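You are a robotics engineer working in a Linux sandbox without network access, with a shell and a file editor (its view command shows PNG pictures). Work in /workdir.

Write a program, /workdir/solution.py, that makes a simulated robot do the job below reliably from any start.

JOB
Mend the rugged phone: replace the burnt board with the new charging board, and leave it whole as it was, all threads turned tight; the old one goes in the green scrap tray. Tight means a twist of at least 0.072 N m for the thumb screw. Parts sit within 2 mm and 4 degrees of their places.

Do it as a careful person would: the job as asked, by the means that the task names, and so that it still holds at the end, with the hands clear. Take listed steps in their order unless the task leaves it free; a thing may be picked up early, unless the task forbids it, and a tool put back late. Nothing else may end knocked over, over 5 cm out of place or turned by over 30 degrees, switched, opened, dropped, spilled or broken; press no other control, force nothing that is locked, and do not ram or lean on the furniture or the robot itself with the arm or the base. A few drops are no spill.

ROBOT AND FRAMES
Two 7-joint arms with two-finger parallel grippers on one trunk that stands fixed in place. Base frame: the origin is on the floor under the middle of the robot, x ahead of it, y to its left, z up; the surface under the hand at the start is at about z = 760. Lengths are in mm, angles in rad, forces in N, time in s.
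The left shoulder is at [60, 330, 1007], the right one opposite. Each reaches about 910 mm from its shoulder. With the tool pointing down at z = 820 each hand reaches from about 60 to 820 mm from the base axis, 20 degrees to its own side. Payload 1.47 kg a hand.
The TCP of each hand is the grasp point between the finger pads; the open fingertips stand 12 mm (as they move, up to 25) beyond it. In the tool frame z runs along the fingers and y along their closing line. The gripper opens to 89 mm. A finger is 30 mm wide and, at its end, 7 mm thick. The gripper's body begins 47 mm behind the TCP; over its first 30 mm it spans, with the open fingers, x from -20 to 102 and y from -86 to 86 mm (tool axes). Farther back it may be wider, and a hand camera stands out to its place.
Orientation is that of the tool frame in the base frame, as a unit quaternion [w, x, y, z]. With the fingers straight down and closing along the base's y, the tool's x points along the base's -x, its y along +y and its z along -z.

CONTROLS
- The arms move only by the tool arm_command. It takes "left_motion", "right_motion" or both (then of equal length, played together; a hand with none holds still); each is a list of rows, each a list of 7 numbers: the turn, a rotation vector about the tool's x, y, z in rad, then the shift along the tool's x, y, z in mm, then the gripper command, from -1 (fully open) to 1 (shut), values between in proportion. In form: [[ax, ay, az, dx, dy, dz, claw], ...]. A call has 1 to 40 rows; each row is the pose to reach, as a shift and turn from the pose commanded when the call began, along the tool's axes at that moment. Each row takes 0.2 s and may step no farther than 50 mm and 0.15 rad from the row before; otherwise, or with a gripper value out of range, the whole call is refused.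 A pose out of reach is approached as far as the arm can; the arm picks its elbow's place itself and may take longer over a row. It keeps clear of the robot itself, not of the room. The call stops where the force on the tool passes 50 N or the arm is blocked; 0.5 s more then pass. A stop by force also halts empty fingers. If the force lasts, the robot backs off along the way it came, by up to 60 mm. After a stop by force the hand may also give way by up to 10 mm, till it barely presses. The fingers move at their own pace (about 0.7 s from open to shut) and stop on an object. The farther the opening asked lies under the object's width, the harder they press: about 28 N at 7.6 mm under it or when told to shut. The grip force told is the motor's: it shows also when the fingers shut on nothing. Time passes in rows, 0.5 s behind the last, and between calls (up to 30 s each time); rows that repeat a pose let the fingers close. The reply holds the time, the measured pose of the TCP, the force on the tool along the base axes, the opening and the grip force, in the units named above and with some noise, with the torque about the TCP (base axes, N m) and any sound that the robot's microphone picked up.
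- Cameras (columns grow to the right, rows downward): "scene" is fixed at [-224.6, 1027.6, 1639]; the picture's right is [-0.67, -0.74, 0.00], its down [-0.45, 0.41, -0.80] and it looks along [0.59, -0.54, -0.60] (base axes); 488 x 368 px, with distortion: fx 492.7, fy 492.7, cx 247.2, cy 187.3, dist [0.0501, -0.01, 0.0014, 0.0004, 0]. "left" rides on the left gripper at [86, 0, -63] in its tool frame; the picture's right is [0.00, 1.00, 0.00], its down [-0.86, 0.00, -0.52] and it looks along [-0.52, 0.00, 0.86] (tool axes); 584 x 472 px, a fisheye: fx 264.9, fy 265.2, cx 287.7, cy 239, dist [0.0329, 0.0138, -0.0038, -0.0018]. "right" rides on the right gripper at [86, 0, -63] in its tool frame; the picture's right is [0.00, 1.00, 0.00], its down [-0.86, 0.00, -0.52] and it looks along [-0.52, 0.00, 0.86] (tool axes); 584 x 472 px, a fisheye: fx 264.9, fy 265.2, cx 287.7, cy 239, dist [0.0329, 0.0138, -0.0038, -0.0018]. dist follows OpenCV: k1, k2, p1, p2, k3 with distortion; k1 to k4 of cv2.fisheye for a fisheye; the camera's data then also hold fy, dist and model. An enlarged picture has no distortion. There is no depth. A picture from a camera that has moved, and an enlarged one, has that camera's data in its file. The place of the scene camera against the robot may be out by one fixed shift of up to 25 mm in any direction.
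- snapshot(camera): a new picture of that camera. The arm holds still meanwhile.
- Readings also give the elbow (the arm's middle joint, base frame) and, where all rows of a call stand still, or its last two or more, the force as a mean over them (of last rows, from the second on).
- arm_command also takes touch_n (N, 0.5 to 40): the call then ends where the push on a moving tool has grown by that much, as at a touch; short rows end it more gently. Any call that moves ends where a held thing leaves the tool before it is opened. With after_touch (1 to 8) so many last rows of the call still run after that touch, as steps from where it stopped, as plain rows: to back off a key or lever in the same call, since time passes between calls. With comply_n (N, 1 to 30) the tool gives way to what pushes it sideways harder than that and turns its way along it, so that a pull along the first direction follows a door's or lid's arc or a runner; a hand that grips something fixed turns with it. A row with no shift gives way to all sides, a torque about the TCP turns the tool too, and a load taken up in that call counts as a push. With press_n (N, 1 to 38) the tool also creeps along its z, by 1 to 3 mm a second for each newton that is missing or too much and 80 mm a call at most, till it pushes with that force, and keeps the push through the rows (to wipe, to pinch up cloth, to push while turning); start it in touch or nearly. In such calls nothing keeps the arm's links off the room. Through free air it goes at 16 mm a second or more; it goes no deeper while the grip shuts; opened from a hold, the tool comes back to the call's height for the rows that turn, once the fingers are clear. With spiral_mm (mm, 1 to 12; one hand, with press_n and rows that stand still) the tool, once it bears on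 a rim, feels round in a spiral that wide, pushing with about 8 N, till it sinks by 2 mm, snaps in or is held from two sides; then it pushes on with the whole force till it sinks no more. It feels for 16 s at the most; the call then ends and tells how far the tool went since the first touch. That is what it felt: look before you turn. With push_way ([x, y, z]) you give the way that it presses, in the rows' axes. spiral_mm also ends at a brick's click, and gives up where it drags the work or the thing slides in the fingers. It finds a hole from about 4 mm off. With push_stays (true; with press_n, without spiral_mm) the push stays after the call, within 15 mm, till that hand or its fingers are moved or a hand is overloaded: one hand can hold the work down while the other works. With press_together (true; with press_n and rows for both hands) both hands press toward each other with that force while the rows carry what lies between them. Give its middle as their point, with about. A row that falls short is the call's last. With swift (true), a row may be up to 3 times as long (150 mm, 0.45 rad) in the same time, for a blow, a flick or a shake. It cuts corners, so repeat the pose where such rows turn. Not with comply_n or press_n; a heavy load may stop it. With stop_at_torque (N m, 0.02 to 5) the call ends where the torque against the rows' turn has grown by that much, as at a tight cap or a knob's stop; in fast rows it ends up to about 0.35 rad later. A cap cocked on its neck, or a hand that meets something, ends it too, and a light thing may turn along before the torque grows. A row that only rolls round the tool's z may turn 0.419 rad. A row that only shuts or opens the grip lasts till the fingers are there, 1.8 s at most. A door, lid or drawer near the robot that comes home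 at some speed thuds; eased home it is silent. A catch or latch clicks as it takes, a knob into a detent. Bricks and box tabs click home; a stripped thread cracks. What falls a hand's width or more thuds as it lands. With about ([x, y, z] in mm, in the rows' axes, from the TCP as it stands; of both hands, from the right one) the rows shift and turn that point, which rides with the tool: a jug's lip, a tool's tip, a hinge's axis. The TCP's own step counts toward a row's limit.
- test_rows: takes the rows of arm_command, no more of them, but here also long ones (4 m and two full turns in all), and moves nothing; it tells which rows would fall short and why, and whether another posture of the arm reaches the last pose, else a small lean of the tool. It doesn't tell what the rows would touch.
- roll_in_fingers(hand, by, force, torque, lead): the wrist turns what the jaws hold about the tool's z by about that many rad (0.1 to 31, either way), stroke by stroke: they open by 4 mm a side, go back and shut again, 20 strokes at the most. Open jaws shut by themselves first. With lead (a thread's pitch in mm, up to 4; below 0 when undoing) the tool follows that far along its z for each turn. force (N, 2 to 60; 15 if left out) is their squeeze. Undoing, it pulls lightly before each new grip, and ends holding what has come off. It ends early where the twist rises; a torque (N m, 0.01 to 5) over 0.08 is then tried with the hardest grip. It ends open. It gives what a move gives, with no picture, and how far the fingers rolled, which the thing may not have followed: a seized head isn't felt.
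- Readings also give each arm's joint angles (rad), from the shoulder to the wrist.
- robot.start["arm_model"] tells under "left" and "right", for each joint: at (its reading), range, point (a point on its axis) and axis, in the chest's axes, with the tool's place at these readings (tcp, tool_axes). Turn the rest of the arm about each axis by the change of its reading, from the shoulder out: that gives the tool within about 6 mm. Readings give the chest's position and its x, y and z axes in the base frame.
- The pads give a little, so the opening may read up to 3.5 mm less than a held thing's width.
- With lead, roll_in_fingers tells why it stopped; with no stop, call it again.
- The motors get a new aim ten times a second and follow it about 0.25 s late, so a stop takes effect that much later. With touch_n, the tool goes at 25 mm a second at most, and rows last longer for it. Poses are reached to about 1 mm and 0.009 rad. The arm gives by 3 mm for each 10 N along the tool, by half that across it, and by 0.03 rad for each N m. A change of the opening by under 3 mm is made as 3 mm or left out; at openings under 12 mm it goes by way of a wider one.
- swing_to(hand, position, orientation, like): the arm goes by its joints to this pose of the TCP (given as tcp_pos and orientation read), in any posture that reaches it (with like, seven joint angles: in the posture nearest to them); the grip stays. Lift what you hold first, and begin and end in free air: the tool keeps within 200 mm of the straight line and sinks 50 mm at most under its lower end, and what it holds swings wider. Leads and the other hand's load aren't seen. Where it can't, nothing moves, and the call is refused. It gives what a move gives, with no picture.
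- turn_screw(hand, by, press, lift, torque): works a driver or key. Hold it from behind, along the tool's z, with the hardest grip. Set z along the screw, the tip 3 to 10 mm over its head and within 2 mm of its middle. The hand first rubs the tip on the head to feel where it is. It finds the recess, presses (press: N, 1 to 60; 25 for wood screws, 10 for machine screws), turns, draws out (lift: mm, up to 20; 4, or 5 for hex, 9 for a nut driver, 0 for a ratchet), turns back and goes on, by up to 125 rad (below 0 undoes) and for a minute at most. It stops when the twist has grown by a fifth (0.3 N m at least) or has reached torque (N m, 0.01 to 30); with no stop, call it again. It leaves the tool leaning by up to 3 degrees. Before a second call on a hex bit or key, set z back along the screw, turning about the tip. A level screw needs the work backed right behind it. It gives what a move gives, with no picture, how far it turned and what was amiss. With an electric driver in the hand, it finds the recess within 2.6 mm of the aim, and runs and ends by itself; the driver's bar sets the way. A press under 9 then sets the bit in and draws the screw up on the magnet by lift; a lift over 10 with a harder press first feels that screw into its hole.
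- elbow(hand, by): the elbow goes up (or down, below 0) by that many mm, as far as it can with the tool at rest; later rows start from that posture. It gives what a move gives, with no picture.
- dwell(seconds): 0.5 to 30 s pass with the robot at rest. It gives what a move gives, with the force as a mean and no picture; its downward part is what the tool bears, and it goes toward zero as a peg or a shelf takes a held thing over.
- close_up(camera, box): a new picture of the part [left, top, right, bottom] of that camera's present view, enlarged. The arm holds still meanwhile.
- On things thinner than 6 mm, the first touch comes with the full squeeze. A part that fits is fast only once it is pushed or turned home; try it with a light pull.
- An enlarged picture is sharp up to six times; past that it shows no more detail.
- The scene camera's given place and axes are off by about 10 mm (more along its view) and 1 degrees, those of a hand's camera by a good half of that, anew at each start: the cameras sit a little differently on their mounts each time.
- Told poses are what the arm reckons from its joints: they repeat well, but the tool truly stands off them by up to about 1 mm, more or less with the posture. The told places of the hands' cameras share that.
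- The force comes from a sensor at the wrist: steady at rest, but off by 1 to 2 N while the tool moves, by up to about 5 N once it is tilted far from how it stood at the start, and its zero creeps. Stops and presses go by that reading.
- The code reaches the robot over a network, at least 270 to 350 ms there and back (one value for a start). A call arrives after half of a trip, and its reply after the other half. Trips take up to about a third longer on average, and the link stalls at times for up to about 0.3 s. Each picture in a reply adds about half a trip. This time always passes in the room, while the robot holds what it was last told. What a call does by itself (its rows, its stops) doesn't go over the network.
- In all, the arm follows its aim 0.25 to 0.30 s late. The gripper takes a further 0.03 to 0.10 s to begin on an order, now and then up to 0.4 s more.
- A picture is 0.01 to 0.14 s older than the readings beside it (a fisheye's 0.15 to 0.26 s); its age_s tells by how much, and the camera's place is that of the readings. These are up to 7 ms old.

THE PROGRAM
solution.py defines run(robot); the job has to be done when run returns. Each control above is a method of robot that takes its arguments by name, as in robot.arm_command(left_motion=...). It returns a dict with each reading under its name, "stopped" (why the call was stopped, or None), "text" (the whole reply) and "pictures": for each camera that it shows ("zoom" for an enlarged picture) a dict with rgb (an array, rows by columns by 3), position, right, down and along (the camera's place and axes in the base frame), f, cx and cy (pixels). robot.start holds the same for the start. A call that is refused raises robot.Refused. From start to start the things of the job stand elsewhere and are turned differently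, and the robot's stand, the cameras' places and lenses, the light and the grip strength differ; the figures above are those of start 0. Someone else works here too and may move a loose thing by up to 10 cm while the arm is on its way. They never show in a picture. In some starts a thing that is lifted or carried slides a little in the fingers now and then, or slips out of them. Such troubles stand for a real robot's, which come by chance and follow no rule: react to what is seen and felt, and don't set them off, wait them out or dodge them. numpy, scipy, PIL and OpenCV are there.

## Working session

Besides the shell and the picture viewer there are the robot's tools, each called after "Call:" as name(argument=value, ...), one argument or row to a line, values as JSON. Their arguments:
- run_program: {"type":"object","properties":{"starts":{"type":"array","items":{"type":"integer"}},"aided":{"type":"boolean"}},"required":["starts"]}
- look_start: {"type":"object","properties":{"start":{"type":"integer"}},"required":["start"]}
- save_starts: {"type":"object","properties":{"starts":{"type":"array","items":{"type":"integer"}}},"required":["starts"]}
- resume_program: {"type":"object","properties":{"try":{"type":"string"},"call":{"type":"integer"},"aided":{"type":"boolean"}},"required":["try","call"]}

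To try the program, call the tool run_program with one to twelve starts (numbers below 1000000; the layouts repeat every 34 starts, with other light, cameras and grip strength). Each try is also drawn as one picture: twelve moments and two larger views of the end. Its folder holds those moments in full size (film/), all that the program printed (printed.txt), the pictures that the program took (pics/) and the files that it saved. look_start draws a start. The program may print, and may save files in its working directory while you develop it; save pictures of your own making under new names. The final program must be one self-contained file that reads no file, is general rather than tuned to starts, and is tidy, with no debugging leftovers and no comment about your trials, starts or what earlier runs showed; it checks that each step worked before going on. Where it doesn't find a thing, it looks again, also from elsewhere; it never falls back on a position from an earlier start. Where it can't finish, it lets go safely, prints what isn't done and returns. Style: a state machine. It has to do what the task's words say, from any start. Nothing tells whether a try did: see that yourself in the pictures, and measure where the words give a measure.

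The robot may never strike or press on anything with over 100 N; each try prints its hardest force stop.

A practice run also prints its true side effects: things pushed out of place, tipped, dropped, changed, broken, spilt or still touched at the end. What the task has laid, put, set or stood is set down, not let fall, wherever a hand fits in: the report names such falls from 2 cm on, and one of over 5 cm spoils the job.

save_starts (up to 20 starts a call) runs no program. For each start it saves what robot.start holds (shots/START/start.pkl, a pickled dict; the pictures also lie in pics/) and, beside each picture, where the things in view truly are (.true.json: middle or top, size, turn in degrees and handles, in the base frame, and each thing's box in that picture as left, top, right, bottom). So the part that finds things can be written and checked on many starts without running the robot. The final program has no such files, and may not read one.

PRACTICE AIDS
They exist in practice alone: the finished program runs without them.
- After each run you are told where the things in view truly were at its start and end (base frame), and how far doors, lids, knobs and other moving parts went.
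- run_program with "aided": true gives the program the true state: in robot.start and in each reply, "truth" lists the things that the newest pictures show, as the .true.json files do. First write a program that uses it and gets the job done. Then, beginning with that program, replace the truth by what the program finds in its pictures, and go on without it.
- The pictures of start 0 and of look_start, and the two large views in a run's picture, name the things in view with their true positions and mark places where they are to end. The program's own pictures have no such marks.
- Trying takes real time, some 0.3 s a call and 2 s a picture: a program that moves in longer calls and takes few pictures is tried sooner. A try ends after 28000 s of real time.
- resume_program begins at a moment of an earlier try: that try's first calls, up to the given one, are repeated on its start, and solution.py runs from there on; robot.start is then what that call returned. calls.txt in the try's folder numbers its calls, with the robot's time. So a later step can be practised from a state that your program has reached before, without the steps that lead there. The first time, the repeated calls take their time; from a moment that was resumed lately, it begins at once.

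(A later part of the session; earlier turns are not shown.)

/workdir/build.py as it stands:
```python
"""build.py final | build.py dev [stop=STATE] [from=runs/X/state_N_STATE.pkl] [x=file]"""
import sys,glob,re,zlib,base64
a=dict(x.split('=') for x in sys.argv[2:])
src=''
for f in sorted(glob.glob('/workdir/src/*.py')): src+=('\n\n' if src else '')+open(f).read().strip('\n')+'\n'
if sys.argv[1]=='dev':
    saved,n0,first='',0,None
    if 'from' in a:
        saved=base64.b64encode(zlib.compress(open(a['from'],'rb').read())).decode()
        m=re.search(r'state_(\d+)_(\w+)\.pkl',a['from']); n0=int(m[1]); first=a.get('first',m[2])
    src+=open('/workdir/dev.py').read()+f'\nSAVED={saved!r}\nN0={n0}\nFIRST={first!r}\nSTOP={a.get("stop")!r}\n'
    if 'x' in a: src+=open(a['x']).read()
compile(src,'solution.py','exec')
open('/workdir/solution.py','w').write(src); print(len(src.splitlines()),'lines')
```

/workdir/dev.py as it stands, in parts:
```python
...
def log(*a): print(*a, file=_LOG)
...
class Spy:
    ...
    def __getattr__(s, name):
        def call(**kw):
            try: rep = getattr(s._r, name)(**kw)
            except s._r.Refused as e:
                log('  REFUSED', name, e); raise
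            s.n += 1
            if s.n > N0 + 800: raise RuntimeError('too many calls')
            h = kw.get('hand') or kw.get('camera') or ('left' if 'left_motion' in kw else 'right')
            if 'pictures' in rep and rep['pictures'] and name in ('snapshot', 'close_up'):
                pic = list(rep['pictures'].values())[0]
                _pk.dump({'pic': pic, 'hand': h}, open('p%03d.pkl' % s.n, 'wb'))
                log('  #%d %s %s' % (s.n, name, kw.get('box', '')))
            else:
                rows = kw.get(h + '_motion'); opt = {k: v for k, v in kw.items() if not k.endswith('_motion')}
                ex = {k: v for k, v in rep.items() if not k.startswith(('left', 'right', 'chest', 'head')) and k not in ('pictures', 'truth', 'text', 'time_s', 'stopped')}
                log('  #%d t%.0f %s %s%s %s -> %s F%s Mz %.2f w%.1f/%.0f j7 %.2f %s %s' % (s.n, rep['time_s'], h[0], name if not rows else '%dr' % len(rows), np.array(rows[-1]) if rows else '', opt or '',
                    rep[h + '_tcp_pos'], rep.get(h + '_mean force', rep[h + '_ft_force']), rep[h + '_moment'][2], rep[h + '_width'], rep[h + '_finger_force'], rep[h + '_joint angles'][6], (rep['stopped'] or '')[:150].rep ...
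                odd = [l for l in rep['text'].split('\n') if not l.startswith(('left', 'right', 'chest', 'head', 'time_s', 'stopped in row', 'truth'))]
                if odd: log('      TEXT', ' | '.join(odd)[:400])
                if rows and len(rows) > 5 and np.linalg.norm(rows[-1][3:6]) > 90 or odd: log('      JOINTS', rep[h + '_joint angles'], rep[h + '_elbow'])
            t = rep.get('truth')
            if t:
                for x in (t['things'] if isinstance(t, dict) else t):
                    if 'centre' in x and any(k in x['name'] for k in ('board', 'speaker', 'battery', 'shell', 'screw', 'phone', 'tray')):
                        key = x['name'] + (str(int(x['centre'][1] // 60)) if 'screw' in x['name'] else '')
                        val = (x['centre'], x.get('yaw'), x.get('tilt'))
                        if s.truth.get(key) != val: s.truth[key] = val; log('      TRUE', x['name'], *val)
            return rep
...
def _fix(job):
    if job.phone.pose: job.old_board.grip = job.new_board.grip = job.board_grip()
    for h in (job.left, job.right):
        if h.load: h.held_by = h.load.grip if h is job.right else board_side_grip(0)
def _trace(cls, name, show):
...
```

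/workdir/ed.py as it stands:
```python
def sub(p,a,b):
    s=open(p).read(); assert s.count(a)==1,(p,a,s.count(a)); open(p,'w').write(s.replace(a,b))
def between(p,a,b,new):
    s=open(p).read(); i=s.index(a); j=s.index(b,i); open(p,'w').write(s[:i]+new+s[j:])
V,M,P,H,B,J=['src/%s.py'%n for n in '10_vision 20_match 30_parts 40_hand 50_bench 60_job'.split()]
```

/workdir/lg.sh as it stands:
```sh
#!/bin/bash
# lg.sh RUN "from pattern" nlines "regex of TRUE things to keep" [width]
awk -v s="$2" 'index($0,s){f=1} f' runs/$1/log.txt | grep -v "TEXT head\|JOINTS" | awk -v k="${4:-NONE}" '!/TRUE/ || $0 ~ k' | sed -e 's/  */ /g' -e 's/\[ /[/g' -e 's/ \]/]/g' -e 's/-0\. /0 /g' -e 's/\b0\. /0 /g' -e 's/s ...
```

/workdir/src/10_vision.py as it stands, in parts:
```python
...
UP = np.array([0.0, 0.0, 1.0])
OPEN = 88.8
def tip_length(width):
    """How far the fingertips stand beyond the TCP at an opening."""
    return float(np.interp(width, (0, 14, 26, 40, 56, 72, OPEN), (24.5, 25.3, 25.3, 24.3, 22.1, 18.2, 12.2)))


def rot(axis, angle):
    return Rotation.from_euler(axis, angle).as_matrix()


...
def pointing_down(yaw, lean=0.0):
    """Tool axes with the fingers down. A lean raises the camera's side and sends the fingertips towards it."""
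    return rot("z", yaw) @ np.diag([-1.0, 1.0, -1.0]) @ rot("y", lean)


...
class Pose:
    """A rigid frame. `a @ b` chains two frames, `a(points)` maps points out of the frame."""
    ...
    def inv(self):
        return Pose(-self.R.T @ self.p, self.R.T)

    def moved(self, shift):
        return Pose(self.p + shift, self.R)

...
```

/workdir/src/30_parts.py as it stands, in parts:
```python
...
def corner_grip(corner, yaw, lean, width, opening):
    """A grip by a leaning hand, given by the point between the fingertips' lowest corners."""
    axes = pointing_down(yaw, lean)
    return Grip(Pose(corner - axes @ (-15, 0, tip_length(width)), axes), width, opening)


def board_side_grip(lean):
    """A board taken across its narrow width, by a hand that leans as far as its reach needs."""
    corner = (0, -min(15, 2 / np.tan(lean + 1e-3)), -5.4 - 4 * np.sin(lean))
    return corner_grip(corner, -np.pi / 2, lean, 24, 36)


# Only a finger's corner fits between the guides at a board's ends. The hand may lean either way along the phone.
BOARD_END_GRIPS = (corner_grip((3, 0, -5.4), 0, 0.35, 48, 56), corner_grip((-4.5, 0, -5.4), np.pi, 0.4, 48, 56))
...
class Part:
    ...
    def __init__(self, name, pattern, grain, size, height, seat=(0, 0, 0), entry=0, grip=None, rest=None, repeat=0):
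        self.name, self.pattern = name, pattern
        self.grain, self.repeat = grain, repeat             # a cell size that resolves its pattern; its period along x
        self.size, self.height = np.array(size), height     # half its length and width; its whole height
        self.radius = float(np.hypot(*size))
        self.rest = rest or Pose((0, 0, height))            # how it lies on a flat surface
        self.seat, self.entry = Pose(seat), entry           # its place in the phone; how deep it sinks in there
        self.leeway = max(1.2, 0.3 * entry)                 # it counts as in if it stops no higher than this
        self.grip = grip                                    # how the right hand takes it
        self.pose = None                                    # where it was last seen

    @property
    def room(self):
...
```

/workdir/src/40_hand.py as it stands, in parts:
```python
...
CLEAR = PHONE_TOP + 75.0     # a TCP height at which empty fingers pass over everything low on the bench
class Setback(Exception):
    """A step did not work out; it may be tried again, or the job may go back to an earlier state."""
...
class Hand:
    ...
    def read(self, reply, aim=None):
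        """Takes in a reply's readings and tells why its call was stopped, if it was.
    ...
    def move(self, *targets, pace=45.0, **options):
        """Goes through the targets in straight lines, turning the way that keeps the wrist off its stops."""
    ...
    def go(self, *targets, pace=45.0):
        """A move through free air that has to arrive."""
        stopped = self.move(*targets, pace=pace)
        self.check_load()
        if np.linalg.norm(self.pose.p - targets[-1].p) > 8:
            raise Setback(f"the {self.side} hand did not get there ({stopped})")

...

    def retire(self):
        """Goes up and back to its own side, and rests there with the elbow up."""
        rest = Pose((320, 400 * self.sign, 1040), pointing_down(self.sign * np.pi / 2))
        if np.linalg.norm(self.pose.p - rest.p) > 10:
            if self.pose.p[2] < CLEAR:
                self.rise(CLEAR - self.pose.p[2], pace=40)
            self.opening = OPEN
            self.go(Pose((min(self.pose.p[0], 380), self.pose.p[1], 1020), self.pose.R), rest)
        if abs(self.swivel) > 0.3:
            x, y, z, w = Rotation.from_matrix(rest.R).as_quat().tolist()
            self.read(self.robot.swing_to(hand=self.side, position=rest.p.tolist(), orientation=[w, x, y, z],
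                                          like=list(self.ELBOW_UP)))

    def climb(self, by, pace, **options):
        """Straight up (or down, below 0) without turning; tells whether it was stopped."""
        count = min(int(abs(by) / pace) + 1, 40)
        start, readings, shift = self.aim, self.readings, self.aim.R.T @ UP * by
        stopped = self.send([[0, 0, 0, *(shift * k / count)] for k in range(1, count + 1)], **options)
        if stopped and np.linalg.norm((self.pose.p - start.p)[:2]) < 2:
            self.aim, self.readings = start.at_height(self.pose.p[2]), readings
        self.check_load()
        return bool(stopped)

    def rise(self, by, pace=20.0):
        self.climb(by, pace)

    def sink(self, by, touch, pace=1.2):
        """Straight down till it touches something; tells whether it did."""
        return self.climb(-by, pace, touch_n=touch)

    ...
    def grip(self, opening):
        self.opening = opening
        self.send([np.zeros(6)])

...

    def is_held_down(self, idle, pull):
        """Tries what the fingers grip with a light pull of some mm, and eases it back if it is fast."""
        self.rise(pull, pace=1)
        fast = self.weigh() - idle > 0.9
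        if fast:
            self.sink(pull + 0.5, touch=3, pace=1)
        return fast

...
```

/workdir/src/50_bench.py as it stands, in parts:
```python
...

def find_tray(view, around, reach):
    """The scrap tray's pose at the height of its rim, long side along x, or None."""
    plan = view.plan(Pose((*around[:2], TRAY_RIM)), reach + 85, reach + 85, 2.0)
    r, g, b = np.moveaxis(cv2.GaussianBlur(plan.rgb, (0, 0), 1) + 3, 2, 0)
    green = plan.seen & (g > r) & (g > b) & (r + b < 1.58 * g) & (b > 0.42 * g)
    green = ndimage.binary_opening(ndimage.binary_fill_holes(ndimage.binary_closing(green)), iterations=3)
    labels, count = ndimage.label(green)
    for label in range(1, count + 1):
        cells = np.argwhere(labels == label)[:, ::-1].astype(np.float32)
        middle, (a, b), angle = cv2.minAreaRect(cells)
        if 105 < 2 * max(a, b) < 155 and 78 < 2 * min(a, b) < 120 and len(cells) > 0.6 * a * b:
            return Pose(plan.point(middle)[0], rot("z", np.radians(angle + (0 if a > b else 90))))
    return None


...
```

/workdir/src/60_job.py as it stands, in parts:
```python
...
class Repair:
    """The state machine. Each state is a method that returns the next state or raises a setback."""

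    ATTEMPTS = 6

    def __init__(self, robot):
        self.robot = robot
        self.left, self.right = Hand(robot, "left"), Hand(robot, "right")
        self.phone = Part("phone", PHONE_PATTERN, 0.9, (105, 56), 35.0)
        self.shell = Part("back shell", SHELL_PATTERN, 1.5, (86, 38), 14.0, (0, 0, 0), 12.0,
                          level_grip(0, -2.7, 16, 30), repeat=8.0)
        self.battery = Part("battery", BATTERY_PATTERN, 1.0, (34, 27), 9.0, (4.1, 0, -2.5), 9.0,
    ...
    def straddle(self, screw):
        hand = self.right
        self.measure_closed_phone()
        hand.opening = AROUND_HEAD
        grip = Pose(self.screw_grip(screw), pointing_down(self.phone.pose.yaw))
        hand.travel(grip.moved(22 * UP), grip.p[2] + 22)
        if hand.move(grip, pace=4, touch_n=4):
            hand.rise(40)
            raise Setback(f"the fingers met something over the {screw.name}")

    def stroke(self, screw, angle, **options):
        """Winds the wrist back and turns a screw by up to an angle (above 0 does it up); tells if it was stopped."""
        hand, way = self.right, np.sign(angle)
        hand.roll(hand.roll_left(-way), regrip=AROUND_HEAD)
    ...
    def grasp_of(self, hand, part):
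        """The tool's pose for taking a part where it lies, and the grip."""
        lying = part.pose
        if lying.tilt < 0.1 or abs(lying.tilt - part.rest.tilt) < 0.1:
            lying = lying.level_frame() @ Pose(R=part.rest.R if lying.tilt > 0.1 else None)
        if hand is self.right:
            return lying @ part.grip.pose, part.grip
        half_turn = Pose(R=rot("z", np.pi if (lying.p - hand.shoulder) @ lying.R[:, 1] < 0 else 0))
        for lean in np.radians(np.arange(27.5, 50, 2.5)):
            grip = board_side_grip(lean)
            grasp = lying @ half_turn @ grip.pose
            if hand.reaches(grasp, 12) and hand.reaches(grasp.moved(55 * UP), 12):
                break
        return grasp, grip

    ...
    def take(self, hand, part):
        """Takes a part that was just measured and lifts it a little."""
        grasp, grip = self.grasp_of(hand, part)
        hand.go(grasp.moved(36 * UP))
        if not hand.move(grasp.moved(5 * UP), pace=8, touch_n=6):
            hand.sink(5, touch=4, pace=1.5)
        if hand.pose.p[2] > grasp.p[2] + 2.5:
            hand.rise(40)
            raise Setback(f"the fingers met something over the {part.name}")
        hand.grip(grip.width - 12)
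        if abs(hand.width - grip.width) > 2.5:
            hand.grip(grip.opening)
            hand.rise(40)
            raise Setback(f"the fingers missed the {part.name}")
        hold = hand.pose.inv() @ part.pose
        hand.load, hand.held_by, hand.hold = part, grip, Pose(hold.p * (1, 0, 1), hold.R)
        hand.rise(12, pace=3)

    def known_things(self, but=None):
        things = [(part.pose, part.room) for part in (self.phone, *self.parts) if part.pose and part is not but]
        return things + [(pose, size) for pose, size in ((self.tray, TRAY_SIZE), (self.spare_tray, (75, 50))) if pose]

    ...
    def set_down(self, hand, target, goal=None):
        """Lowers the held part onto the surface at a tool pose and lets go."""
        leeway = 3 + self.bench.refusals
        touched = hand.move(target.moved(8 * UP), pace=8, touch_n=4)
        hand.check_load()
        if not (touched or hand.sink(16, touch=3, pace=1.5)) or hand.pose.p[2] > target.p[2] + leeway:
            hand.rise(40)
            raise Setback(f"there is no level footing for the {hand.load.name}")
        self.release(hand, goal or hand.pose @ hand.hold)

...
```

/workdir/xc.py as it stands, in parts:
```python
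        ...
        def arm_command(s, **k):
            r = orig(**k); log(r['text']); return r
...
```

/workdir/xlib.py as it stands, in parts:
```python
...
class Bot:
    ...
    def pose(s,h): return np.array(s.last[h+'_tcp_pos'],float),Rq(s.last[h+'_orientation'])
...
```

```bash
cd /workdir
python3 - <<'E'
from ed import *
between(H,'    def retire(self):','    def climb(','''    def retire(self):
        """Goes up and back to its own side, and rests there with the elbow up."""
        rest = Pose((320, 400 * self.sign, 1040), pointing_down(self.sign * np.pi / 2))
        if np.linalg.norm(self.pose.p - rest.p) > 10:
            if self.pose.p[2] < CLEAR:
                self.rise(CLEAR - self.pose.p[2], pace=40)
            self.opening = OPEN
            x, y, _ = self.pose.p
            self.move(Pose((min(x, 380), self.sign * max(self.sign * y, -100), 1020), self.pose.R), rest)
        if abs(self.swivel) > 0.3 or np.linalg.norm(self.pose.p - rest.p) > 10:
            x, y, z, w = Rotation.from_matrix(rest.R).as_quat().tolist()
            self.read(self.robot.swing_to(hand=self.side, position=rest.p.tolist(), orientation=[w, x, y, z],
                                          like=list(self.ELBOW_UP)))

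''')
sub(H,'''    def is_held_down(self''','''    def drag(self, shift, force=3):
        """Presses down and moves sideways, taking along what lies under the fingertips."""
        self.move(self.aim.moved(shift), pace=2.5, press_n=force, push_way=(-self.aim.R[2]).tolist())

    def is_held_down(self''')
between(P,'def board_side_grip','# Only a finger','''def board_side_grip(lean, along=0.0):
    """A board taken across its narrow width, by a hand that leans as far as its reach needs."""
    corner = (0, along - 2 / np.tan(lean), -5.4 - 4 * np.sin(lean))
    return corner_grip(corner, -np.pi / 2, lean, 24, 31 if along else 36)


''')
sub(P,'''        self.pose = None                                    # where it was last seen
''','''        self.pose = None                                    # where it was last seen
        self.snags = 0                                      # how often in a row the fingers met something beside it
''')
sub(J,"grip = board_side_grip(lean)","grip = board_side_grip(lean, (0, -9, -9, 9)[part.snags % 4])")
sub(J,'''            hand.rise(40)
            raise Setback(f"the fingers met something over the {part.name}")
        hand.grip(grip.width - 12)''','''            hand.rise(40)
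            part.snags += 1
            if part.snags % 2 == 0:
                self.drag_clear(hand, part)
            raise Setback(f"the fingers met something beside the {part.name}")
        hand.grip(grip.width - 12)''')
sub(J,'''        hand.rise(12, pace=3)

''','''        part.snags = 0
        hand.rise(12, pace=3)

    def drag_clear(self, hand, part):
        """Slides a hemmed-in part off the thing next to it with the shut fingertips."""
        if part in self.screws or np.linalg.norm(part.pose.p - self.phone.pose(part.seat.p)) < 4:
            return
        thing, size = min(self.known_things(part), key=lambda known: gaps(*known, part.pose.p).max())
        axis = np.argmax(gaps(thing, size, part.pose.p))
        way = thing.R[:, axis] * np.sign(thing.inv()(part.pose.p)[axis])
        if thing is self.spare_tray and gaps(thing, size, part.pose.p).max() < 0:
            way = -thing.R[:, 1] * np.sign(thing.R[0, 1])
        elif thing is self.tray and gaps(thing, size, part.pose.p).max() < 0:
            way = -way
        shift = 22 * rot("z", (0, 0, np.pi / 2, -np.pi / 2)[part.snags // 2 % 4]) @ (way * (1, 1, 0))
        axes = self.grasp_of(hand, part)[0].R
        tip = axes @ (-15 * (axes[2, 0] > 0.1), 0, tip_length(0))
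        hand.opening = 0.0
        hand.go(Pose(part.pose.p - tip + 22 * UP, axes))
        if hand.sink(28, touch=3, pace=2):
            hand.drag(shift)
            part.pose = part.pose.moved(shift)
        hand.rise(40)

''')
sub(J,"leeway = 3 + self.bench.refusals","leeway = 4.5 + self.bench.refusals")
sub(J,"ATTEMPTS = 6","ATTEMPTS = 10")
sub(B,'''def find_tray(''','''def gaps(pose, half, point):
    """How far a point lies outside a rectangle, along each of its sides."""
    return np.abs(pose.inv()(point)[:2]) - half


def find_tray(''')
s=open('dev.py').read().replace("board_side_grip(0)","board_side_grip(.5)").replace("N0 + 800","N0 + 1200"); open('dev.py','w').write(s)
E
cat > xchaos.py <<'E'

# forced drops for practising recovery
CHAOS_P, CHAOS_MAX, CHAOS_SCREWS = 0.4, 5, False
_rng = None; _drops = [0]
_carry_to = Repair.carry_to
def _chaos_carry(self, hand, target):
    global _rng
    if _rng is None: _rng = np.random.default_rng(int(abs(self.phone.pose.p[0] * 1000)) % 100000)
    part = hand.load
    far = np.linalg.norm(target.p[:2] - hand.pose.p[:2]) > 40
    if not far or _drops[0] >= CHAOS_MAX or (part in self.screws) != CHAOS_SCREWS or _rng.random() > CHAOS_P: return _carry_to(self, hand, target)
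    send = hand.send
    def cut(steps, **options):
        hand.send = send
        k = int(len(steps) * _rng.random() ** 1.5) + 1
        claw = float(np.clip(1 - 2 * hand.opening / OPEN, -1, 1)); loose = float(1 - 2 * (hand.held_by.width + 4) / OPEN)
        rows = [[*map(float, s), claw if i < k else loose] for i, s in enumerate(list(steps[:k + 2]) + [steps[min(k + 1, len(steps) - 1)]] * 2)]
        _drops[0] += 1
        log('CHAOS drop', part.name, 'row', k, 'of', len(steps))
        hand.read(hand.robot.arm_command(**{hand.side + '_motion': rows}))
        send([np.zeros(6)])
        return 'the held thing left the tool'
    hand.send = cut
    try: return _carry_to(self, hand, target)
    finally: hand.send = send
Repair.carry_to = _chaos_carry
E
python3 build.py dev from=runs/026_start80/state_040_FETCH_BOARD.pkl
```

```text
1670 lines
```

Call:
resume_program(
  try="026_start80",
  call=40,
  aided=true,
)

```text
start 80: the program ran to its end; ended at 837 s after 360 calls; force stops 0; side effects: none; picture: runs/027_start80/film.png
truly, at the start (base frame, mm): phone holder middle [633.0, -202.0, 769.0], turned -75.0 degrees; rugged phone middle [633.0, -202.0, 783.0], turned -75.0 degrees; charging board middle [789.0, 140.0, 774.0], turned -93.0 degrees; back shell middle [633.0, -202.0, 794.0], turned -75.0 degrees; thumb screw middle [613.0, -127.0, 797.0], turned -75.0 degrees; thumb screw middle [654.0, -276.0, 797.0], turned -75.0 degrees; green scrap tray top [631.0, 68.0, 764.0], turned 164.0 degrees; scrap tray middle [631.0, 68.0, 772.0], turned 164.0 degrees
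truly, at the end (base frame, mm): phone holder middle [633.0, -202.0, 769.0], turned -75.0 degrees; rugged phone middle [633.0, -202.0, 783.0], turned -75.0 degrees; charging board middle [648.0, -256.0, 784.0], turned -75.0 degrees; back shell middle [633.0, -202.0, 794.0], turned -75.0 degrees; thumb screw middle [613.0, -128.0, 797.0], turned 174.0 degrees; thumb screw middle [653.0, -276.0, 797.0], turned 179.0 degrees; green scrap tray top [631.0, 68.0, 764.0], turned 164.0 degrees
truly, parts that move: charger switch turns from -12 (shut) to 12 (open) degrees: -12 at the start, -12 to -12 on the way, -12 at the end; warming plate switch turns from -12 (shut) to 12 (open) degrees: -12 at the start, -12 to -12 on the way, -12 at the end; temperature dial turns from 0 (shut) to 120 (open) degrees: 0 at the start, 0 to 0 on the way, 0 at the end; battery clip turns from 0 (shut) to 100 (open) degrees: -0 at the start, -0 to -0 on the way, -0 at the end; tweezer leg turns from 0 (shut) to 3 (open) degrees: -0 at the start, -0 to -0 on the way, -0 at the end; wallet flap turns from 178 (shut) to 0 (open) degrees: 0 at the start, 0 to 0 on the way, 0 at the end
While fetching the new board: the fingers met something beside the new board
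While fetching the new board: the fingers met something beside the new board
The phone is mended.
```

```bash
cd /workdir; ./lg.sh 027_start80 "SETBACK" 42 "charging" 140 | grep -v close_up; python3 build.py dev x=xchaos.py
```

```text
SETBACK Setback the fingers met something beside the new board
STATE FETCH_BOARD after call 48
 #49 t92 l 1r[0 0 0 -8.18 0.33 -3.48 0.3] -> [775.5, 116.4, 841.7] F[-0.2, 0.1, -0.3] w30.4/0 
 #50 t94 l 2r[0 0 0 0 0 0 0.3] -> [775.5, 116.4, 841.6] F[-0.25, 0.15, -0.15] w30.4/0 
 fit [787.48 114.1 769.78] yaw -100.98 tilt 0.61 1.00
 fit [787.48 114.1 769.78] yaw -100.98 tilt 0.61 1.00
 fit [787.02 114.22 767.61] yaw -101.40 tilt 3.99 0.71
 #52 t95 l 1r[0.01 0 -0.02 -5.57 0.27 12.63 0.3] -> [776.8, 115.9, 829.1] F[-0.6, 0.4, -0.2] w30.4/0 
 #53 t97 l 4r[0 0 0 -14.49 -0.07 27.68 0.3] T6 -> [776.8, 116.1, 800.3] F[-2.4, 0.2, 3.8] w30.8/0 
 TRUE charging board [789, 113, 767] -101 0
 #54 t99 l 4r[0 0 0 -2.31 0 4.44 0.3] T4 -> [776.8, 116.3, 800.1] F[-0.5, 0.7, 0.7] w30.4/0 TOUCH4
 TRUE charging board [790, 113, 767] -101 0
 #55 t100 l 3r[0 0 0 18.47 0.03 -35.48 0.3] -> [776.4, 116.7, 840.2] F[-0.8, 0.3, 0.3] w30.4/0 
 #56 t102 l 1r[0 0 0 2.62 0.04 23.55 1.] -> [789.3, 113.9, 820.1] F[-0.3, 0.3, -0.3] w0/22 
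 #57 t106 l 15r[0 0 0 -12.92 -0.01 24.84 1.] T3 -> [790.1, 113.5, 798.7] F[-0.6, 0, 0.7] w0/22 TOUCH15
 #58 t108 l 9r[0 0 0 -19.35 2.9 -10.07 1.] {'press_n': 3, 'push_way': [-0.46160454155271324, -0.00041995192632196196, 0.8870857178752726]} -
 TRUE charging board [768, 115, 767] -100 0
 #59 t110 l 3r[0 0 0 18.46 0.03 -35.49 1.] -> [767.1, 115.7, 837.1] F[-0.1, 0.2, 0] w0/22 
 TRUE charging board [767, 115, 767] -100 0
SETBACK Setback the fingers met something beside the new board
STATE FETCH_BOARD after call 59
 #60 t111 l 3r[0 0 0 -9.16 0.12 -10.93 0.3] -> [753.6, 117.8, 842.1] F[-0.6, 0.5, 0.3] w30.8/0 
 #61 t112 l 2r[0 0 0 0 0 0 0.3] -> [753.6, 117.7, 842] F[-0.81, 0.39, -0.03] w30.8/0 
 fit [766.45 115.74 769.89] yaw -100.27 tilt 0.60 1.00
 fit [766.45 115.74 769.89] yaw -100.27 tilt 0.60 1.00
 fit [766.42 115.76 769.79] yaw -100.30 tilt 0.61 1.00
 #63 t114 l 1r[0.01 0 -0.01 -6.14 -0.39 14.19 0.3] -> [755.4, 118, 826.4] F[-0.7, 0.2, 0.2] w30.8/0 
 #64 t116 l 4r[0 0 0 -14.2 0.05 27.28 0.3] T6 -> [755.7, 118.1, 796.5] F[-0.3, 0.1, 0.2] w30.8/0 
 #65 t118 l 4r[0 0 0 -2.31 0 4.43 0.3] T4 -> [756, 117.2, 793] F[0.5, -0.6, 2.7] w31.2/0 
 #66 t119 l 1r[0 0 0 0 0 0 0.73] -> [756.3, 117.7, 793.5] F[-1.14, 0.18, 3.98] w24/28 
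 TRUE charging board [768, 116, 767] -101 0
 #67 t121 l 5r[0 0 0 5.56 -0.01 -10.64 0.73] -> [755.3, 117.2, 802.7] F[-0.4, -0.2, -0.2] w24/28 
 TRUE charging board [767, 115, 776] -101 0
 #68 t124 l 11r[0.08 -0.01 -0.16 40.75 225.11 -53.3 0.73] -> [726.5, -105.7, 868.9] F[-0.5, -0.1, 0.3] w24/28 
 TRUE charging board [738, -106, 842] -91 0
 #69 t126 l 2r[0 0 0 0 0 0 0.73] -> [726.4, -106, 868.6] F[-0.9, 0.13, 0.17] w24/28 
 TRUE charging board [738, -106, 842] -90 1
 fit [737.63 -104.98 844.82] yaw -90.24 tilt 1.52 0.94
 fit [737.63 -104.98 844.83] yaw -90.24 tilt 1.51 0.94
1696 lines
```

Call:
run_program(
  starts=[101,102,103,104,105,106],
  aided=true,
)

```text
start 101: the program ran to its end; ended at 959 s after 669 calls; force stops 0; side effects: none; picture: runs/028_start101/film.png
truly, at the start (base frame, mm): phone holder middle [603.0, -241.0, 769.0], turned -50.0 degrees; rugged phone middle [603.0, -241.0, 783.0], turned -50.0 degrees; charging board middle [759.0, 118.0, 774.0], turned -89.0 degrees; back shell middle [603.0, -241.0, 794.0], turned -50.0 degrees; thumb screw middle [553.0, -182.0, 797.0], turned -50.0 degrees; thumb screw middle [652.0, -300.0, 797.0], turned -50.0 degrees; green scrap tray top [598.0, 62.0, 764.0], turned 159.0 degrees; scrap tray middle [598.0, 62.0, 772.0], turned 159.0 degrees
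truly, at the end (base frame, mm): phone holder middle [603.0, -241.0, 769.0], turned -50.0 degrees; rugged phone middle [602.0, -241.0, 783.0], turned -50.0 degrees; charging board middle [662.0, -106.0, 763.0], turned -90.0 degrees; speaker box middle [611.0, -406.0, 777.0], turned -75.0 degrees; thick battery middle [516.0, -545.0, 764.0], turned -90.0 degrees; back shell middle [569.0, -415.0, 775.0], turned -84.0 degrees; thumb screw middle [554.0, -358.0, 767.0], turned -94.0 degrees; thumb screw middle [550.0, -443.0, 766.0], turned 134.0 degrees; burnt board middle [638.0, -283.0, 784.0], turned -50.0 degrees; green scrap tray top [598.0, 62.0, 764.0], turned 159.0 degrees; rugged phone leaflet middle [659.0, 434.0, 893.0], turned -84.0 degrees; red cloth middle [663.0, -468.0, 784.0], its own corners [[673.0, -389.0, 763.0], [683.0, -474.0, 773.0], [609.0, -538.0, 760.0], [587.0, -569.0, 814.0]], 23% lying open
truly, parts that move: charger switch turns from -12 (shut) to 12 (open) degrees: -12 at the start, -12 to -12 on the way, -12 at the end; warming plate switch turns from -12 (shut) to 12 (open) degrees: -12 at the start, -12 to -12 on the way, -12 at the end; temperature dial turns from 0 (shut) to 120 (open) degrees: 0 at the start, 0 to 0 on the way, 0 at the end; battery clip turns from 0 (shut) to 100 (open) degrees: -0 at the start, -0 to -0 on the way, -0 at the end; wallet flap turns from 178 (shut) to 0 (open) degrees: 0 at the start, 0 to 0 on the way, 0 at the end
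While taking off the back shell: the back shell slipped out of the fingers
While taking out the speaker: the speaker slipped out of the fingers
While taking out the speaker: the fingers met something beside the speaker
While taking out the speaker: the fingers met something beside the speaker
While taking out the speaker: the speaker is nowhere in sight
While taking out the speaker: the speaker is nowhere in sight
While taking out the speaker: the speaker is nowhere in sight
While taking out the speaker: the speaker is nowhere in sight
While taking out the speaker: the speaker is nowhere in sight
While taking out the speaker: the speaker is nowhere in sight
While taking out the speaker: the speaker is nowhere in sight
Not done: taking out the speaker; putting the burnt board in the scrap tray; fitting the new board; fitting the speaker; fitting the battery; fitting the back shell; starting the thumb screws; tightening the thumb screws

start 102: the program ran to its end; ended at 793 s after 358 calls; force stops 0; side effects: none; picture: runs/028_start102/film.png
truly, at the start (base frame, mm): phone holder middle [541.0, -2.0, 769.0], turned -64.0 degrees; rugged phone middle [541.0, -2.0, 783.0], turned -64.0 degrees; charging board middle [676.0, 279.0, 774.0], turned -82.0 degrees; back shell middle [541.0, -2.0, 794.0], turned -64.0 degrees; thumb screw middle [507.0, 67.0, 797.0], turned -64.0 degrees; thumb screw middle [575.0, -71.0, 797.0], turned -64.0 degrees; green scrap tray top [490.0, 213.0, 764.0], turned -95.0 degrees; scrap tray middle [490.0, 213.0, 772.0], turned -95.0 degrees; red cloth middle [609.0, -368.0, 786.0], its own corners [[618.0, -289.0, 762.0], [630.0, -373.0, 775.0], [559.0, -437.0, 760.0], [539.0, -471.0, 812.0]], 22%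 lying open; screw dish middle [715.0, -225.0, 767.0], turned -90.0 degrees; spare part tray middle [675.0, 243.0, 767.0], turned -82.0 degrees
truly, at the end (base frame, mm): phone holder middle [541.0, -2.0, 769.0], turned -64.0 degrees; rugged phone middle [541.0, -2.0, 783.0], turned -64.0 degrees; charging board middle [566.0, -52.0, 784.0], turned -63.0 degrees; speaker box middle [627.0, -670.0, 764.0], turned -1.0 degrees; thick battery middle [480.0, -577.0, 764.0], turned -90.0 degrees; back shell middle [533.0, -441.0, 774.0], turned -153.0 degrees; thumb screw middle [493.0, -217.0, 768.0], turned -151.0 degrees; thumb screw middle [493.0, -305.0, 768.0], turned 116.0 degrees; burnt board middle [480.0, 212.0, 767.0], turned -170.0 degrees; green scrap tray top [490.0, 213.0, 764.0], turned -95.0 degrees; scrap tray middle [490.0, 213.0, 772.0], turned -95.0 degrees; red cloth middle [609.0, -373.0, 778.0], its own corners [[624.0, -281.0, 771.0], [634.0, -371.0, 769.0], [559.0, -437.0, 760.0], [545.0, -473.0, 773.0]], 23% lying open; rugged phone leaflet middle [631.0, 590.0, 893.0], turned -85.0 degrees
truly, parts that move: charger switch turns from -12 (shut) to 12 (open) degrees: -12 at the start, -12 to -12 on the way, -12 at the end; battery clip turns from 0 (shut) to 100 (open) degrees: -0 at the start, -0 to -0 on the way, -0 at the end; warming plate switch turns from -12 (shut) to 12 (open) degrees: -12 at the start, -12 to -12 on the way, -12 at the end; temperature dial turns from 0 (shut) to 120 (open) degrees: 0 at the start, 0 to 0 on the way, 0 at the end; wallet flap turns from 178 (shut) to 0 (open) degrees: 0 at the start, 0 to 0 on the way, 0 at the end; tweezer leg turns from 0 (shut) to 3 (open) degrees: -0 at the start, -0 to -0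 on the way, -0 at the end
While taking off the back shell: the back shell slipped out of the fingers
While taking out the speaker: the speaker slipped out of the fingers
While putting the burnt board in the scrap tray: the burnt board slipped out of the fingers
While fitting the new board: the new board slipped out of the fingers
While fitting the speaker: the speaker does not go in
While fitting the speaker: the speaker slipped out of the fingers
While fitting the speaker: the fingers met something beside the speaker
While fitting the speaker: the fingers met something beside the speaker
While fitting the speaker: the speaker does not go in
While fitting the speaker: there is no level footing for the speaker
While fitting the speaker: there is no level footing for the speaker
While fitting the speaker: there is no level footing for the speaker
While fitting the speaker: there is no level footing for the speaker
While fitting the speaker: there is no level footing for the speaker
Not done: fitting the speaker; fitting the battery; fitting the back shell; starting the thumb screws; tightening the thumb screws

start 103: the program ran to its end; ended at 1300 s after 737 calls; force stops 0; side effects: none; picture: runs/028_start103/film.png
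truly, at the start (base frame, mm): phone holder middle [607.0, -255.0, 769.0], turned -63.0 degrees; rugged phone middle [607.0, -255.0, 783.0], turned -63.0 degrees; charging board middle [746.0, 91.0, 774.0], turned -92.0 degrees; back shell middle [607.0, -255.0, 794.0], turned -63.0 degrees; thumb screw middle [572.0, -186.0, 797.0], turned -63.0 degrees; thumb screw middle [642.0, -323.0, 797.0], turned -63.0 degrees; green scrap tray top [585.0, 63.0, 764.0], turned -109.0 degrees; scrap tray middle [585.0, 63.0, 772.0], turned -109.0 degrees; spare part tray middle [739.0, 56.0, 767.0], turned -92.0 degrees; red cloth middle [659.0, -518.0, 786.0], its own corners [[668.0, -439.0, 762.0], [680.0, -523.0, 775.0], [609.0, -587.0, 760.0], [589.0, -621.0, 812.0]], 22% lying open
truly, at the end (base frame, mm): phone holder middle [607.0, -255.0, 769.0], turned -63.0 degrees; rugged phone middle [607.0, -255.0, 783.0], turned -63.0 degrees; charging board middle [633.0, -305.0, 784.0], turned -63.0 degrees; back shell middle [607.0, -255.0, 794.0], turned -63.0 degrees; thumb screw middle [572.0, -186.0, 797.0], turned -128.0 degrees; thumb screw middle [642.0, -324.0, 797.0], turned -145.0 degrees; green scrap tray top [585.0, 63.0, 764.0], turned -109.0 degrees; rugged phone leaflet middle [685.0, 421.0, 893.0], turned -80.0 degrees; red cloth middle [659.0, -518.0, 786.0], its own corners [[667.0, -441.0, 762.0], [680.0, -523.0, 775.0], [609.0, -587.0, 760.0], [587.0, -620.0, 813.0]], 22% lying open
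truly, parts that move: charger switch turns from -12 (shut) to 12 (open) degrees: -12 at the start, -12 to -12 on the way, -12 at the end; temperature dial turns from 0 (shut) to 120 (open) degrees: 0 at the start, 0 to 0 on the way, 0 at the end; warming plate switch turns from -12 (shut) to 12 (open) degrees: -12 at the start, -12 to -12 on the way, -12 at the end; battery clip turns from 0 (shut) to 100 (open) degrees: -0 at the start, -0 to -0 on the way, -0 at the end; wallet flap turns from 178 (shut) to 0 (open) degrees: 0 at the start, 0 to 0 on the way, 0 at the end; tweezer leg turns from 0 (shut) to 3 (open) degrees: -0 at the start, -0 to -0 on the way, -0 at the end; plus contact pin slides from 0 (shut) to 1 (open) mm: -0 at the start, -0 to -0 on the way, -0 at the end
While taking off the back shell: the back shell slipped out of the fingers
While taking out the battery: the battery slipped out of the fingers
While fitting the speaker: the speaker slipped out of the fingers
While fitting the speaker: the speaker is not in sight
While fitting the speaker: the speaker is not in sight
While fitting the speaker: the speaker is not in sight
While fitting the speaker: the speaker is not in sight
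While fitting the speaker: the speaker is not in sight
While fitting the battery: the battery slipped out of the fingers
While fitting the battery: the battery slipped out of the fingers
The phone is mended.

start 104: the program ran to its end; ended at 903 s after 410 calls; force stops 0; side effects: none; picture: runs/028_start104/film.png
truly, at the start (base frame, mm): phone holder middle [623.0, 0.0, 769.0], turned -110.0 degrees; rugged phone middle [623.0, 0.0, 783.0], turned -110.0 degrees; charging board middle [796.0, 286.0, 774.0], turned -103.0 degrees; back shell middle [623.0, 0.0, 794.0], turned -110.0 degrees; thumb screw middle [650.0, 73.0, 797.0], turned -110.0 degrees; thumb screw middle [597.0, -72.0, 797.0], turned -110.0 degrees; green scrap tray top [634.0, 258.0, 764.0], turned -100.0 degrees; scrap tray middle [634.0, 258.0, 772.0], turned -100.0 degrees; red cloth middle [709.0, -368.0, 786.0], its own corners [[718.0, -289.0, 762.0], [730.0, -373.0, 775.0], [659.0, -437.0, 760.0], [639.0, -471.0, 812.0]], 22% lying open
truly, at the end (base frame, mm): phone holder middle [623.0, 0.0, 769.0], turned -110.0 degrees; rugged phone middle [623.0, 0.0, 783.0], turned -110.0 degrees; charging board middle [604.0, -52.0, 784.0], turned -110.0 degrees; back shell middle [623.0, 0.0, 794.0], turned -110.0 degrees; thumb screw middle [649.0, 73.0, 797.0], turned 167.0 degrees; thumb screw middle [597.0, -72.0, 797.0], turned 79.0 degrees; burnt board middle [632.0, 259.0, 767.0], turned -160.0 degrees; green scrap tray top [634.0, 258.0, 764.0], turned -100.0 degrees; scrap tray middle [634.0, 258.0, 772.0], turned -100.0 degrees
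truly, parts that move: charger switch turns from -12 (shut) to 12 (open) degrees: -12 at the start, -12 to -12 on the way, -12 at the end; battery clip turns from 0 (shut) to 100 (open) degrees: -0 at the start, -0 to -0 on the way, -0 at the end; warming plate switch turns from -12 (shut) to 12 (open) degrees: -12 at the start, -12 to -12 on the way, -12 at the end; temperature dial turns from 0 (shut) to 120 (open) degrees: 0 at the start, 0 to 0 on the way, 0 at the end; wallet flap turns from 178 (shut) to 0 (open) degrees: 0 at the start, 0 to 0 on the way, 0 at the end; tweezer leg turns from 0 (shut) to 3 (open) degrees: -0 at the start, -0 to -0 on the way, -0 at the end
While fitting the battery: the battery slipped out of the fingers
The phone is mended.

start 105: the program ran to its end; ended at 1186 s after 838 calls; force stops 0; side effects: rp burnt was dropped, not set down; picture: runs/028_start105/film.png
truly, at the start (base frame, mm): phone holder middle [631.0, -174.0, 769.0], turned -118.0 degrees; rugged phone middle [631.0, -174.0, 783.0], turned -118.0 degrees; charging board middle [809.0, 109.0, 774.0], turned -75.0 degrees; back shell middle [631.0, -174.0, 794.0], turned -118.0 degrees; thumb screw middle [667.0, -106.0, 797.0], turned -118.0 degrees; thumb screw middle [595.0, -242.0, 797.0], turned -118.0 degrees; green scrap tray top [614.0, 88.0, 764.0], turned -105.0 degrees; scrap tray middle [614.0, 88.0, 772.0], turned -105.0 degrees
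truly, at the end (base frame, mm): phone holder middle [631.0, -174.0, 769.0], turned -118.0 degrees; rugged phone middle [631.0, -173.0, 783.0], turned -118.0 degrees; charging board middle [711.0, -2.0, 763.0], turned -90.0 degrees; speaker box middle [713.0, -215.0, 764.0], turned -160.0 degrees; thick battery middle [579.0, -734.0, 764.0], turned -90.0 degrees; back shell middle [565.0, -590.0, 773.0], turned -90.0 degrees; thumb screw middle [597.0, -350.0, 768.0], turned 78.0 degrees; thumb screw middle [595.0, -430.0, 767.0], turned 91.0 degrees; burnt board middle [560.0, -125.0, 763.0], turned -143.0 degrees; green scrap tray top [614.0, 88.0, 764.0], turned -105.0 degrees
truly, parts that move: charger switch turns from -12 (shut) to 12 (open) degrees: -12 at the start, -12 to -12 on the way, -12 at the end; warming plate switch turns from -12 (shut) to 12 (open) degrees: -12 at the start, -12 to -12 on the way, -12 at the end; temperature dial turns from 0 (shut) to 120 (open) degrees: 0 at the start, 0 to 0 on the way, 0 at the end; battery clip turns from 0 (shut) to 100 (open) degrees: -0 at the start, -0 to -0 on the way, -0 at the end; wallet flap turns from 178 (shut) to 0 (open) degrees: 0 at the start, 0 to 0 on the way, 0 at the end; plus contact pin slides from 0 (shut) to 1 (open) mm: -0 at the start, -0 to -0 on the way, -0 at the end
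While fetching the new board: the new board slipped out of the fingers
While taking out the battery: the battery slipped out of the fingers
While taking out the battery: the battery slipped out of the fingers
While taking out the speaker: the speaker slipped out of the fingers
While taking out the speaker: the fingers met something beside the speaker
While putting the burnt board in the scrap tray: the burnt board slipped out of the fingers
While putting the burnt board in the scrap tray: the burnt board is nowhere in sight
While putting the burnt board in the scrap tray: the burnt board is nowhere in sight
While putting the burnt board in the scrap tray: the burnt board is nowhere in sight
While putting the burnt board in the scrap tray: the burnt board is nowhere in sight
While putting the burnt board in the scrap tray: the burnt board is nowhere in sight
While putting the burnt board in the scrap tray: the burnt board is nowhere in sight
While putting the burnt board in the scrap tray: the burnt board is nowhere in sight
While putting the burnt board in the scrap tray: the burnt board is nowhere in sight
While putting the burnt board in the scrap tray: the burnt board is nowhere in sight
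Not done: putting the burnt board in the scrap tray; fitting the new board; fitting the speaker; fitting the battery; fitting the back shell; starting the thumb screws; tightening the thumb screws

start 106: the program ran to its end; ended at 487 s after 273 calls; force stops 0; side effects: none; picture: runs/028_start106/film.png
truly, at the start (base frame, mm): phone holder middle [564.0, -36.0, 769.0], turned -87.0 degrees; rugged phone middle [564.0, -36.0, 783.0], turned -87.0 degrees; charging board middle [782.0, 198.0, 774.0], turned -90.0 degrees; back shell middle [564.0, -36.0, 794.0], turned -87.0 degrees; thumb screw middle [560.0, 41.0, 797.0], turned -87.0 degrees; thumb screw middle [568.0, -113.0, 797.0], turned -87.0 degrees; green scrap tray top [641.0, 194.0, 764.0], turned -91.0 degrees; scrap tray middle [641.0, 194.0, 772.0], turned -91.0 degrees; red cloth middle [659.0, -418.0, 786.0], its own corners [[668.0, -339.0, 762.0], [680.0, -423.0, 775.0], [609.0, -487.0, 760.0], [589.0, -521.0, 812.0]], 22% lying open
truly, at the end (base frame, mm): phone holder middle [564.0, -36.0, 769.0], turned -87.0 degrees; rugged phone middle [564.0, -37.0, 783.0], turned -87.0 degrees; charging board middle [523.0, 167.0, 763.0], turned -90.0 degrees; speaker box middle [567.0, -85.0, 787.0], turned -87.0 degrees; thick battery middle [577.0, -68.0, 796.0], turned -87.0 degrees; back shell middle [688.0, -117.0, 773.0], turned -90.0 degrees; thumb screw middle [529.0, -269.0, 768.0], turned -168.0 degrees; thumb screw middle [520.0, -186.0, 768.0], turned 63.0 degrees; burnt board middle [568.0, -93.0, 784.0], turned -87.0 degrees; green scrap tray top [641.0, 194.0, 764.0], turned -91.0 degrees; red cloth middle [659.0, -418.0, 786.0], its own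 corners [[668.0, -339.0, 762.0], [680.0, -423.0, 775.0], [609.0, -487.0, 760.0], [589.0, -521.0, 812.0]], 22% lying open; rugged phone leaflet middle [716.0, 501.0, 893.0], turned -91.0 degrees
truly, parts that move: charger switch turns from -12 (shut) to 12 (open) degrees: -12 at the start, -12 to -12 on the way, -12 at the end; warming plate switch turns from -12 (shut) to 12 (open) degrees: -12 at the start, -12 to -12 on the way, -12 at the end; battery clip turns from 0 (shut) to 100 (open) degrees: -0 at the start, -0 to -0 on the way, -0 at the end; temperature dial turns from 0 (shut) to 120 (open) degrees: 0 at the start, 0 to 0 on the way, 0 at the end; tweezer leg turns from 0 (shut) to 3 (open) degrees: -0 at the start, -0 to -0 on the way, -0 at the end; wallet flap turns from 178 (shut) to 0 (open) degrees: 0 at the start, 0 to 0 on the way, 0 at the end
While taking off the back shell: the back shell slipped out of the fingers
While taking out the battery: the battery slipped out of the fingers
While taking out the battery: the battery slipped out of the fingers
While taking out the battery: the fingers met something beside the battery
While taking out the battery: the fingers met something beside the battery
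While taking out the battery: the fingers met something beside the battery
While taking out the battery: the fingers met something beside the battery
While taking out the battery: the fingers met something beside the battery
While taking out the battery: the fingers met something beside the battery
While taking out the battery: the fingers met something beside the battery
While taking out the battery: the fingers met something beside the battery
Not done: taking out the battery; taking out the speaker; putting the burnt board in the scrap tray; fitting the new board; fitting the speaker; fitting the battery; fitting the back shell; starting the thumb screws; tightening the thumb screws
```

```bash
cd /workdir; cat > ev.sh <<'E'
#!/bin/bash
# ev.sh RUN : events (drops, setbacks, states) with the following TRUE line
grep -n "CHAOS\|SETBACK\|left the tool" runs/$1/log.txt | uniq -f1 | cut -c1-110 | head -${2:-14}
E
chmod +x ev.sh; ./ev.sh 028_start101 8; n=$(grep -n "CHAOS drop speaker" runs/028_start101/log.txt | head -1 | cut -d: -f1); tail -n +$n runs/028_start101/log.txt > /tmp/l.txt; mkdir -p runs/tmp; cp /tmp/l.txt runs/tmp/log.txt; ./lg.sh tmp CHAOS 62 "speaker|screw|shell" 130
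```

```text
270:CHAOS drop back shell row 8 of 14
277:SETBACK Setback the back shell slipped out of the fingers
336:CHAOS drop speaker row 6 of 16
342:SETBACK Setback the speaker slipped out of the fingers
361:SETBACK Setback the fingers met something beside the speaker
521:SETBACK Setback the speaker is nowhere in sight
CHAOS drop speaker row 6 of 16
 #158 t342 r 10r[-0.01 0.09 0.3 -103.12 -147.01 -46.52 -0.31] -> [591.3, -458.2, 869.1] F[-0.07, -0.16, -0.05] w58/0 
 TRUE speaker box [605, -407, 779] -68 13
 TRUE back shell [569, -415, 775] -83 3
 #159 t344 r 1r[0 0 0 0 0 0 0.05] -> [591.3, -458.3, 869.1] F[0.06, 0.15, -0.04] w42/0 
SETBACK Setback the speaker slipped out of the fingers
STATE SPEAKER_OUT after call 159
 #160 t345 r 2r[0 -0.09 0 6.05 0.11 -52.11 -0.44] -> [590.7, -456.9, 920.8] F[0.1, -0.1, -0.5] w64/0 
 #161 t346 r 2r[0 0 0 0 0 0 -0.44] -> [590.8, -456.9, 921.2] F[0.07, 0.25, -0.04] w64/0 
 #162 close_up [206, 154, 355, 303]
 #163 close_up [188, 89, 377, 278]
 #164 close_up [257, 95, 380, 218]
 fit [607.42 -416.07 783.58] yaw -68.57 tilt 12.90 1.00
 fit [604.5 -417.3 783.68] yaw -68.56 tilt 12.91 0.87
 #165 t350 r 3r[0 0.21 0.03 27.25 31.22 84.55 -0.44] -> [608.6, -419.3, 836.3] F[-0.1, 0.2, 0.2] w64/0 
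 #166 t353 r 4r[0 0 0 -6.47 0.01 30.22 -0.44] T6 -> [610, -419.2, 808.9] F[-0.6, 0.7, 5.3] w64.4/1 
 TRUE back shell [569, -415, 775] -83 4
 TRUE thumb screw [550, -442, 766] 134 49
 #167 t354 r 4r[0 0 0 -1.04 0 4.89 -0.44] T4 -> [610.3, -420.1, 808.9] F[0, 0.4, 1.6] w64/0 TOUCH4
 TRUE speaker box [606, -408, 779] -68 13
 TRUE back shell [570, -416, 775] -83 4
 TRUE thumb screw [550, -442, 766] 134 48
 #168 t356 r 3r[0 0 0 8.31 0.02 -39.13 -0.44] -> [608.7, -419.7, 848.5] F[-0.1, 0.3, -0.3] w64/0 
 TRUE back shell [570, -416, 775] -83 3
SETBACK Setback the fingers met something beside the speaker
STATE SPEAKER_OUT after call 168
 #169 t357 r 1r[0 0 0 0.87 -0.15 -3.83 -0.44] -> [608.5, -419.5, 852.2] F[0, 0.4, 0] w64/0 
 #170 t358 r 2r[0 0 0 0 0 0 -0.44] -> [608.7, -419.5, 852.3] F[0, 0.22, -0.1] w64/0 
 #171 close_up [209, 174, 354, 318]
 fit [608.14 -416.63 783.56] yaw -68.46 tilt 12.59 0.99
 fit [608.16 -416.73 783.35] yaw -68.60 tilt 12.90 1.00
 #172 t360 r 1r[0 0 0 -4.23 0.52 15.53 -0.44] -> [609.9, -420.5, 836.1] F[-0.1, 0.3, 0] w64/0 
 #173 t363 r 4r[0 0 0 -6.37 -0.04 30.26 -0.44] T6 -> [610.2, -420.6, 809] F[-0.3, 0.1, 0.9] w64/0 TOUCH4
 TRUE back shell [570, -415, 775] -83 4
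 TRUE thumb screw [550, -442, 766] 134 49
 #174 t364 r 3r[0 0 0 8.3 0.03 -39.13 -0.44] -> [609.1, -420.3, 848.8] F[-0.2, 0.1, 0] w64/0 
 TRUE back shell [570, -415, 775] -83 3
 TRUE thumb screw [550, -442, 766] 134 48
 #175 t366 r 1r[0 0 0 9.86 -0.06 18.91 1.] -> [604.4, -408.3, 832.1] F[0, 0.2, 0.1] w0/22 
 #176 t370 r 15r[0 0 0 -5.87 0 27.38 1.] T3 -> [604.7, -407.4, 809.6] F[0.1, 0.2, 0.3] w0/22 TOUCH14
 TRUE speaker box [605, -408, 779] -68 13
 TRUE back shell [570, -415, 775] -83 4
 #177 t372 r 9r[0 0 0 -5.54 21.2 -1.19 1.] {'press_n': 3, 'push_way': [-0.2095923046180002, -8.424632990588158e-05, 0.977788862049
 TRUE speaker box [611, -406, 777] -75 30
 TRUE back shell [569, -415, 775] -84 3
 TRUE thumb screw [550, -443, 766] 134 49
 #178 t374 r 3r[0 0 0 8.54 -0.03 -39.08 1.] -> [625.9, -405.2, 845] F[0.1, 0.2, -0.2] w0/23 
SETBACK Setback the fingers met something beside the speaker
STATE SPEAKER_OUT after call 178
 #179 t376 r 3r[0 0 0 -11.6 0.26 -10.43 -0.44] -> [631.6, -417.7, 852.5] F[0.2, 0.1, -0.3] w64/0 
 #180 t377 r 2r[0 0 0 0 0 0 -0.44] -> [631.5, -417.5, 852.4] F[0.13, 0.13, 0.02] w64/0 
 #181 close_up [208, 173, 353, 318]
 #182 close_up [160, 110, 403, 353]
 #183 close_up [183, 161, 337, 314]
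 #184 close_up [158, 194, 301, 336]
 #185 close_up [194, 141, 351, 299]
 #186 close_up [191, 158, 346, 312]
 #187 t383 r 3r[0 0 0 -0.22 0.03 -110.04 -0.44] -> [639.7, -439.1, 959.6] F[0, 0.1, -0.5] w64/0 
 #188 t384 r 2r[0 0 0 0 0 0 -0.44] -> [639.9, -439, 960] F[-0.05, 0.1, -0.01] w64/0 
 #189 close_up [134, 27, 434, 327]
 #190 close_up [368, 129, 462, 223]
 fit [757.13 -344.23 788.73] yaw 113.41 tilt 5.19 0.06
```

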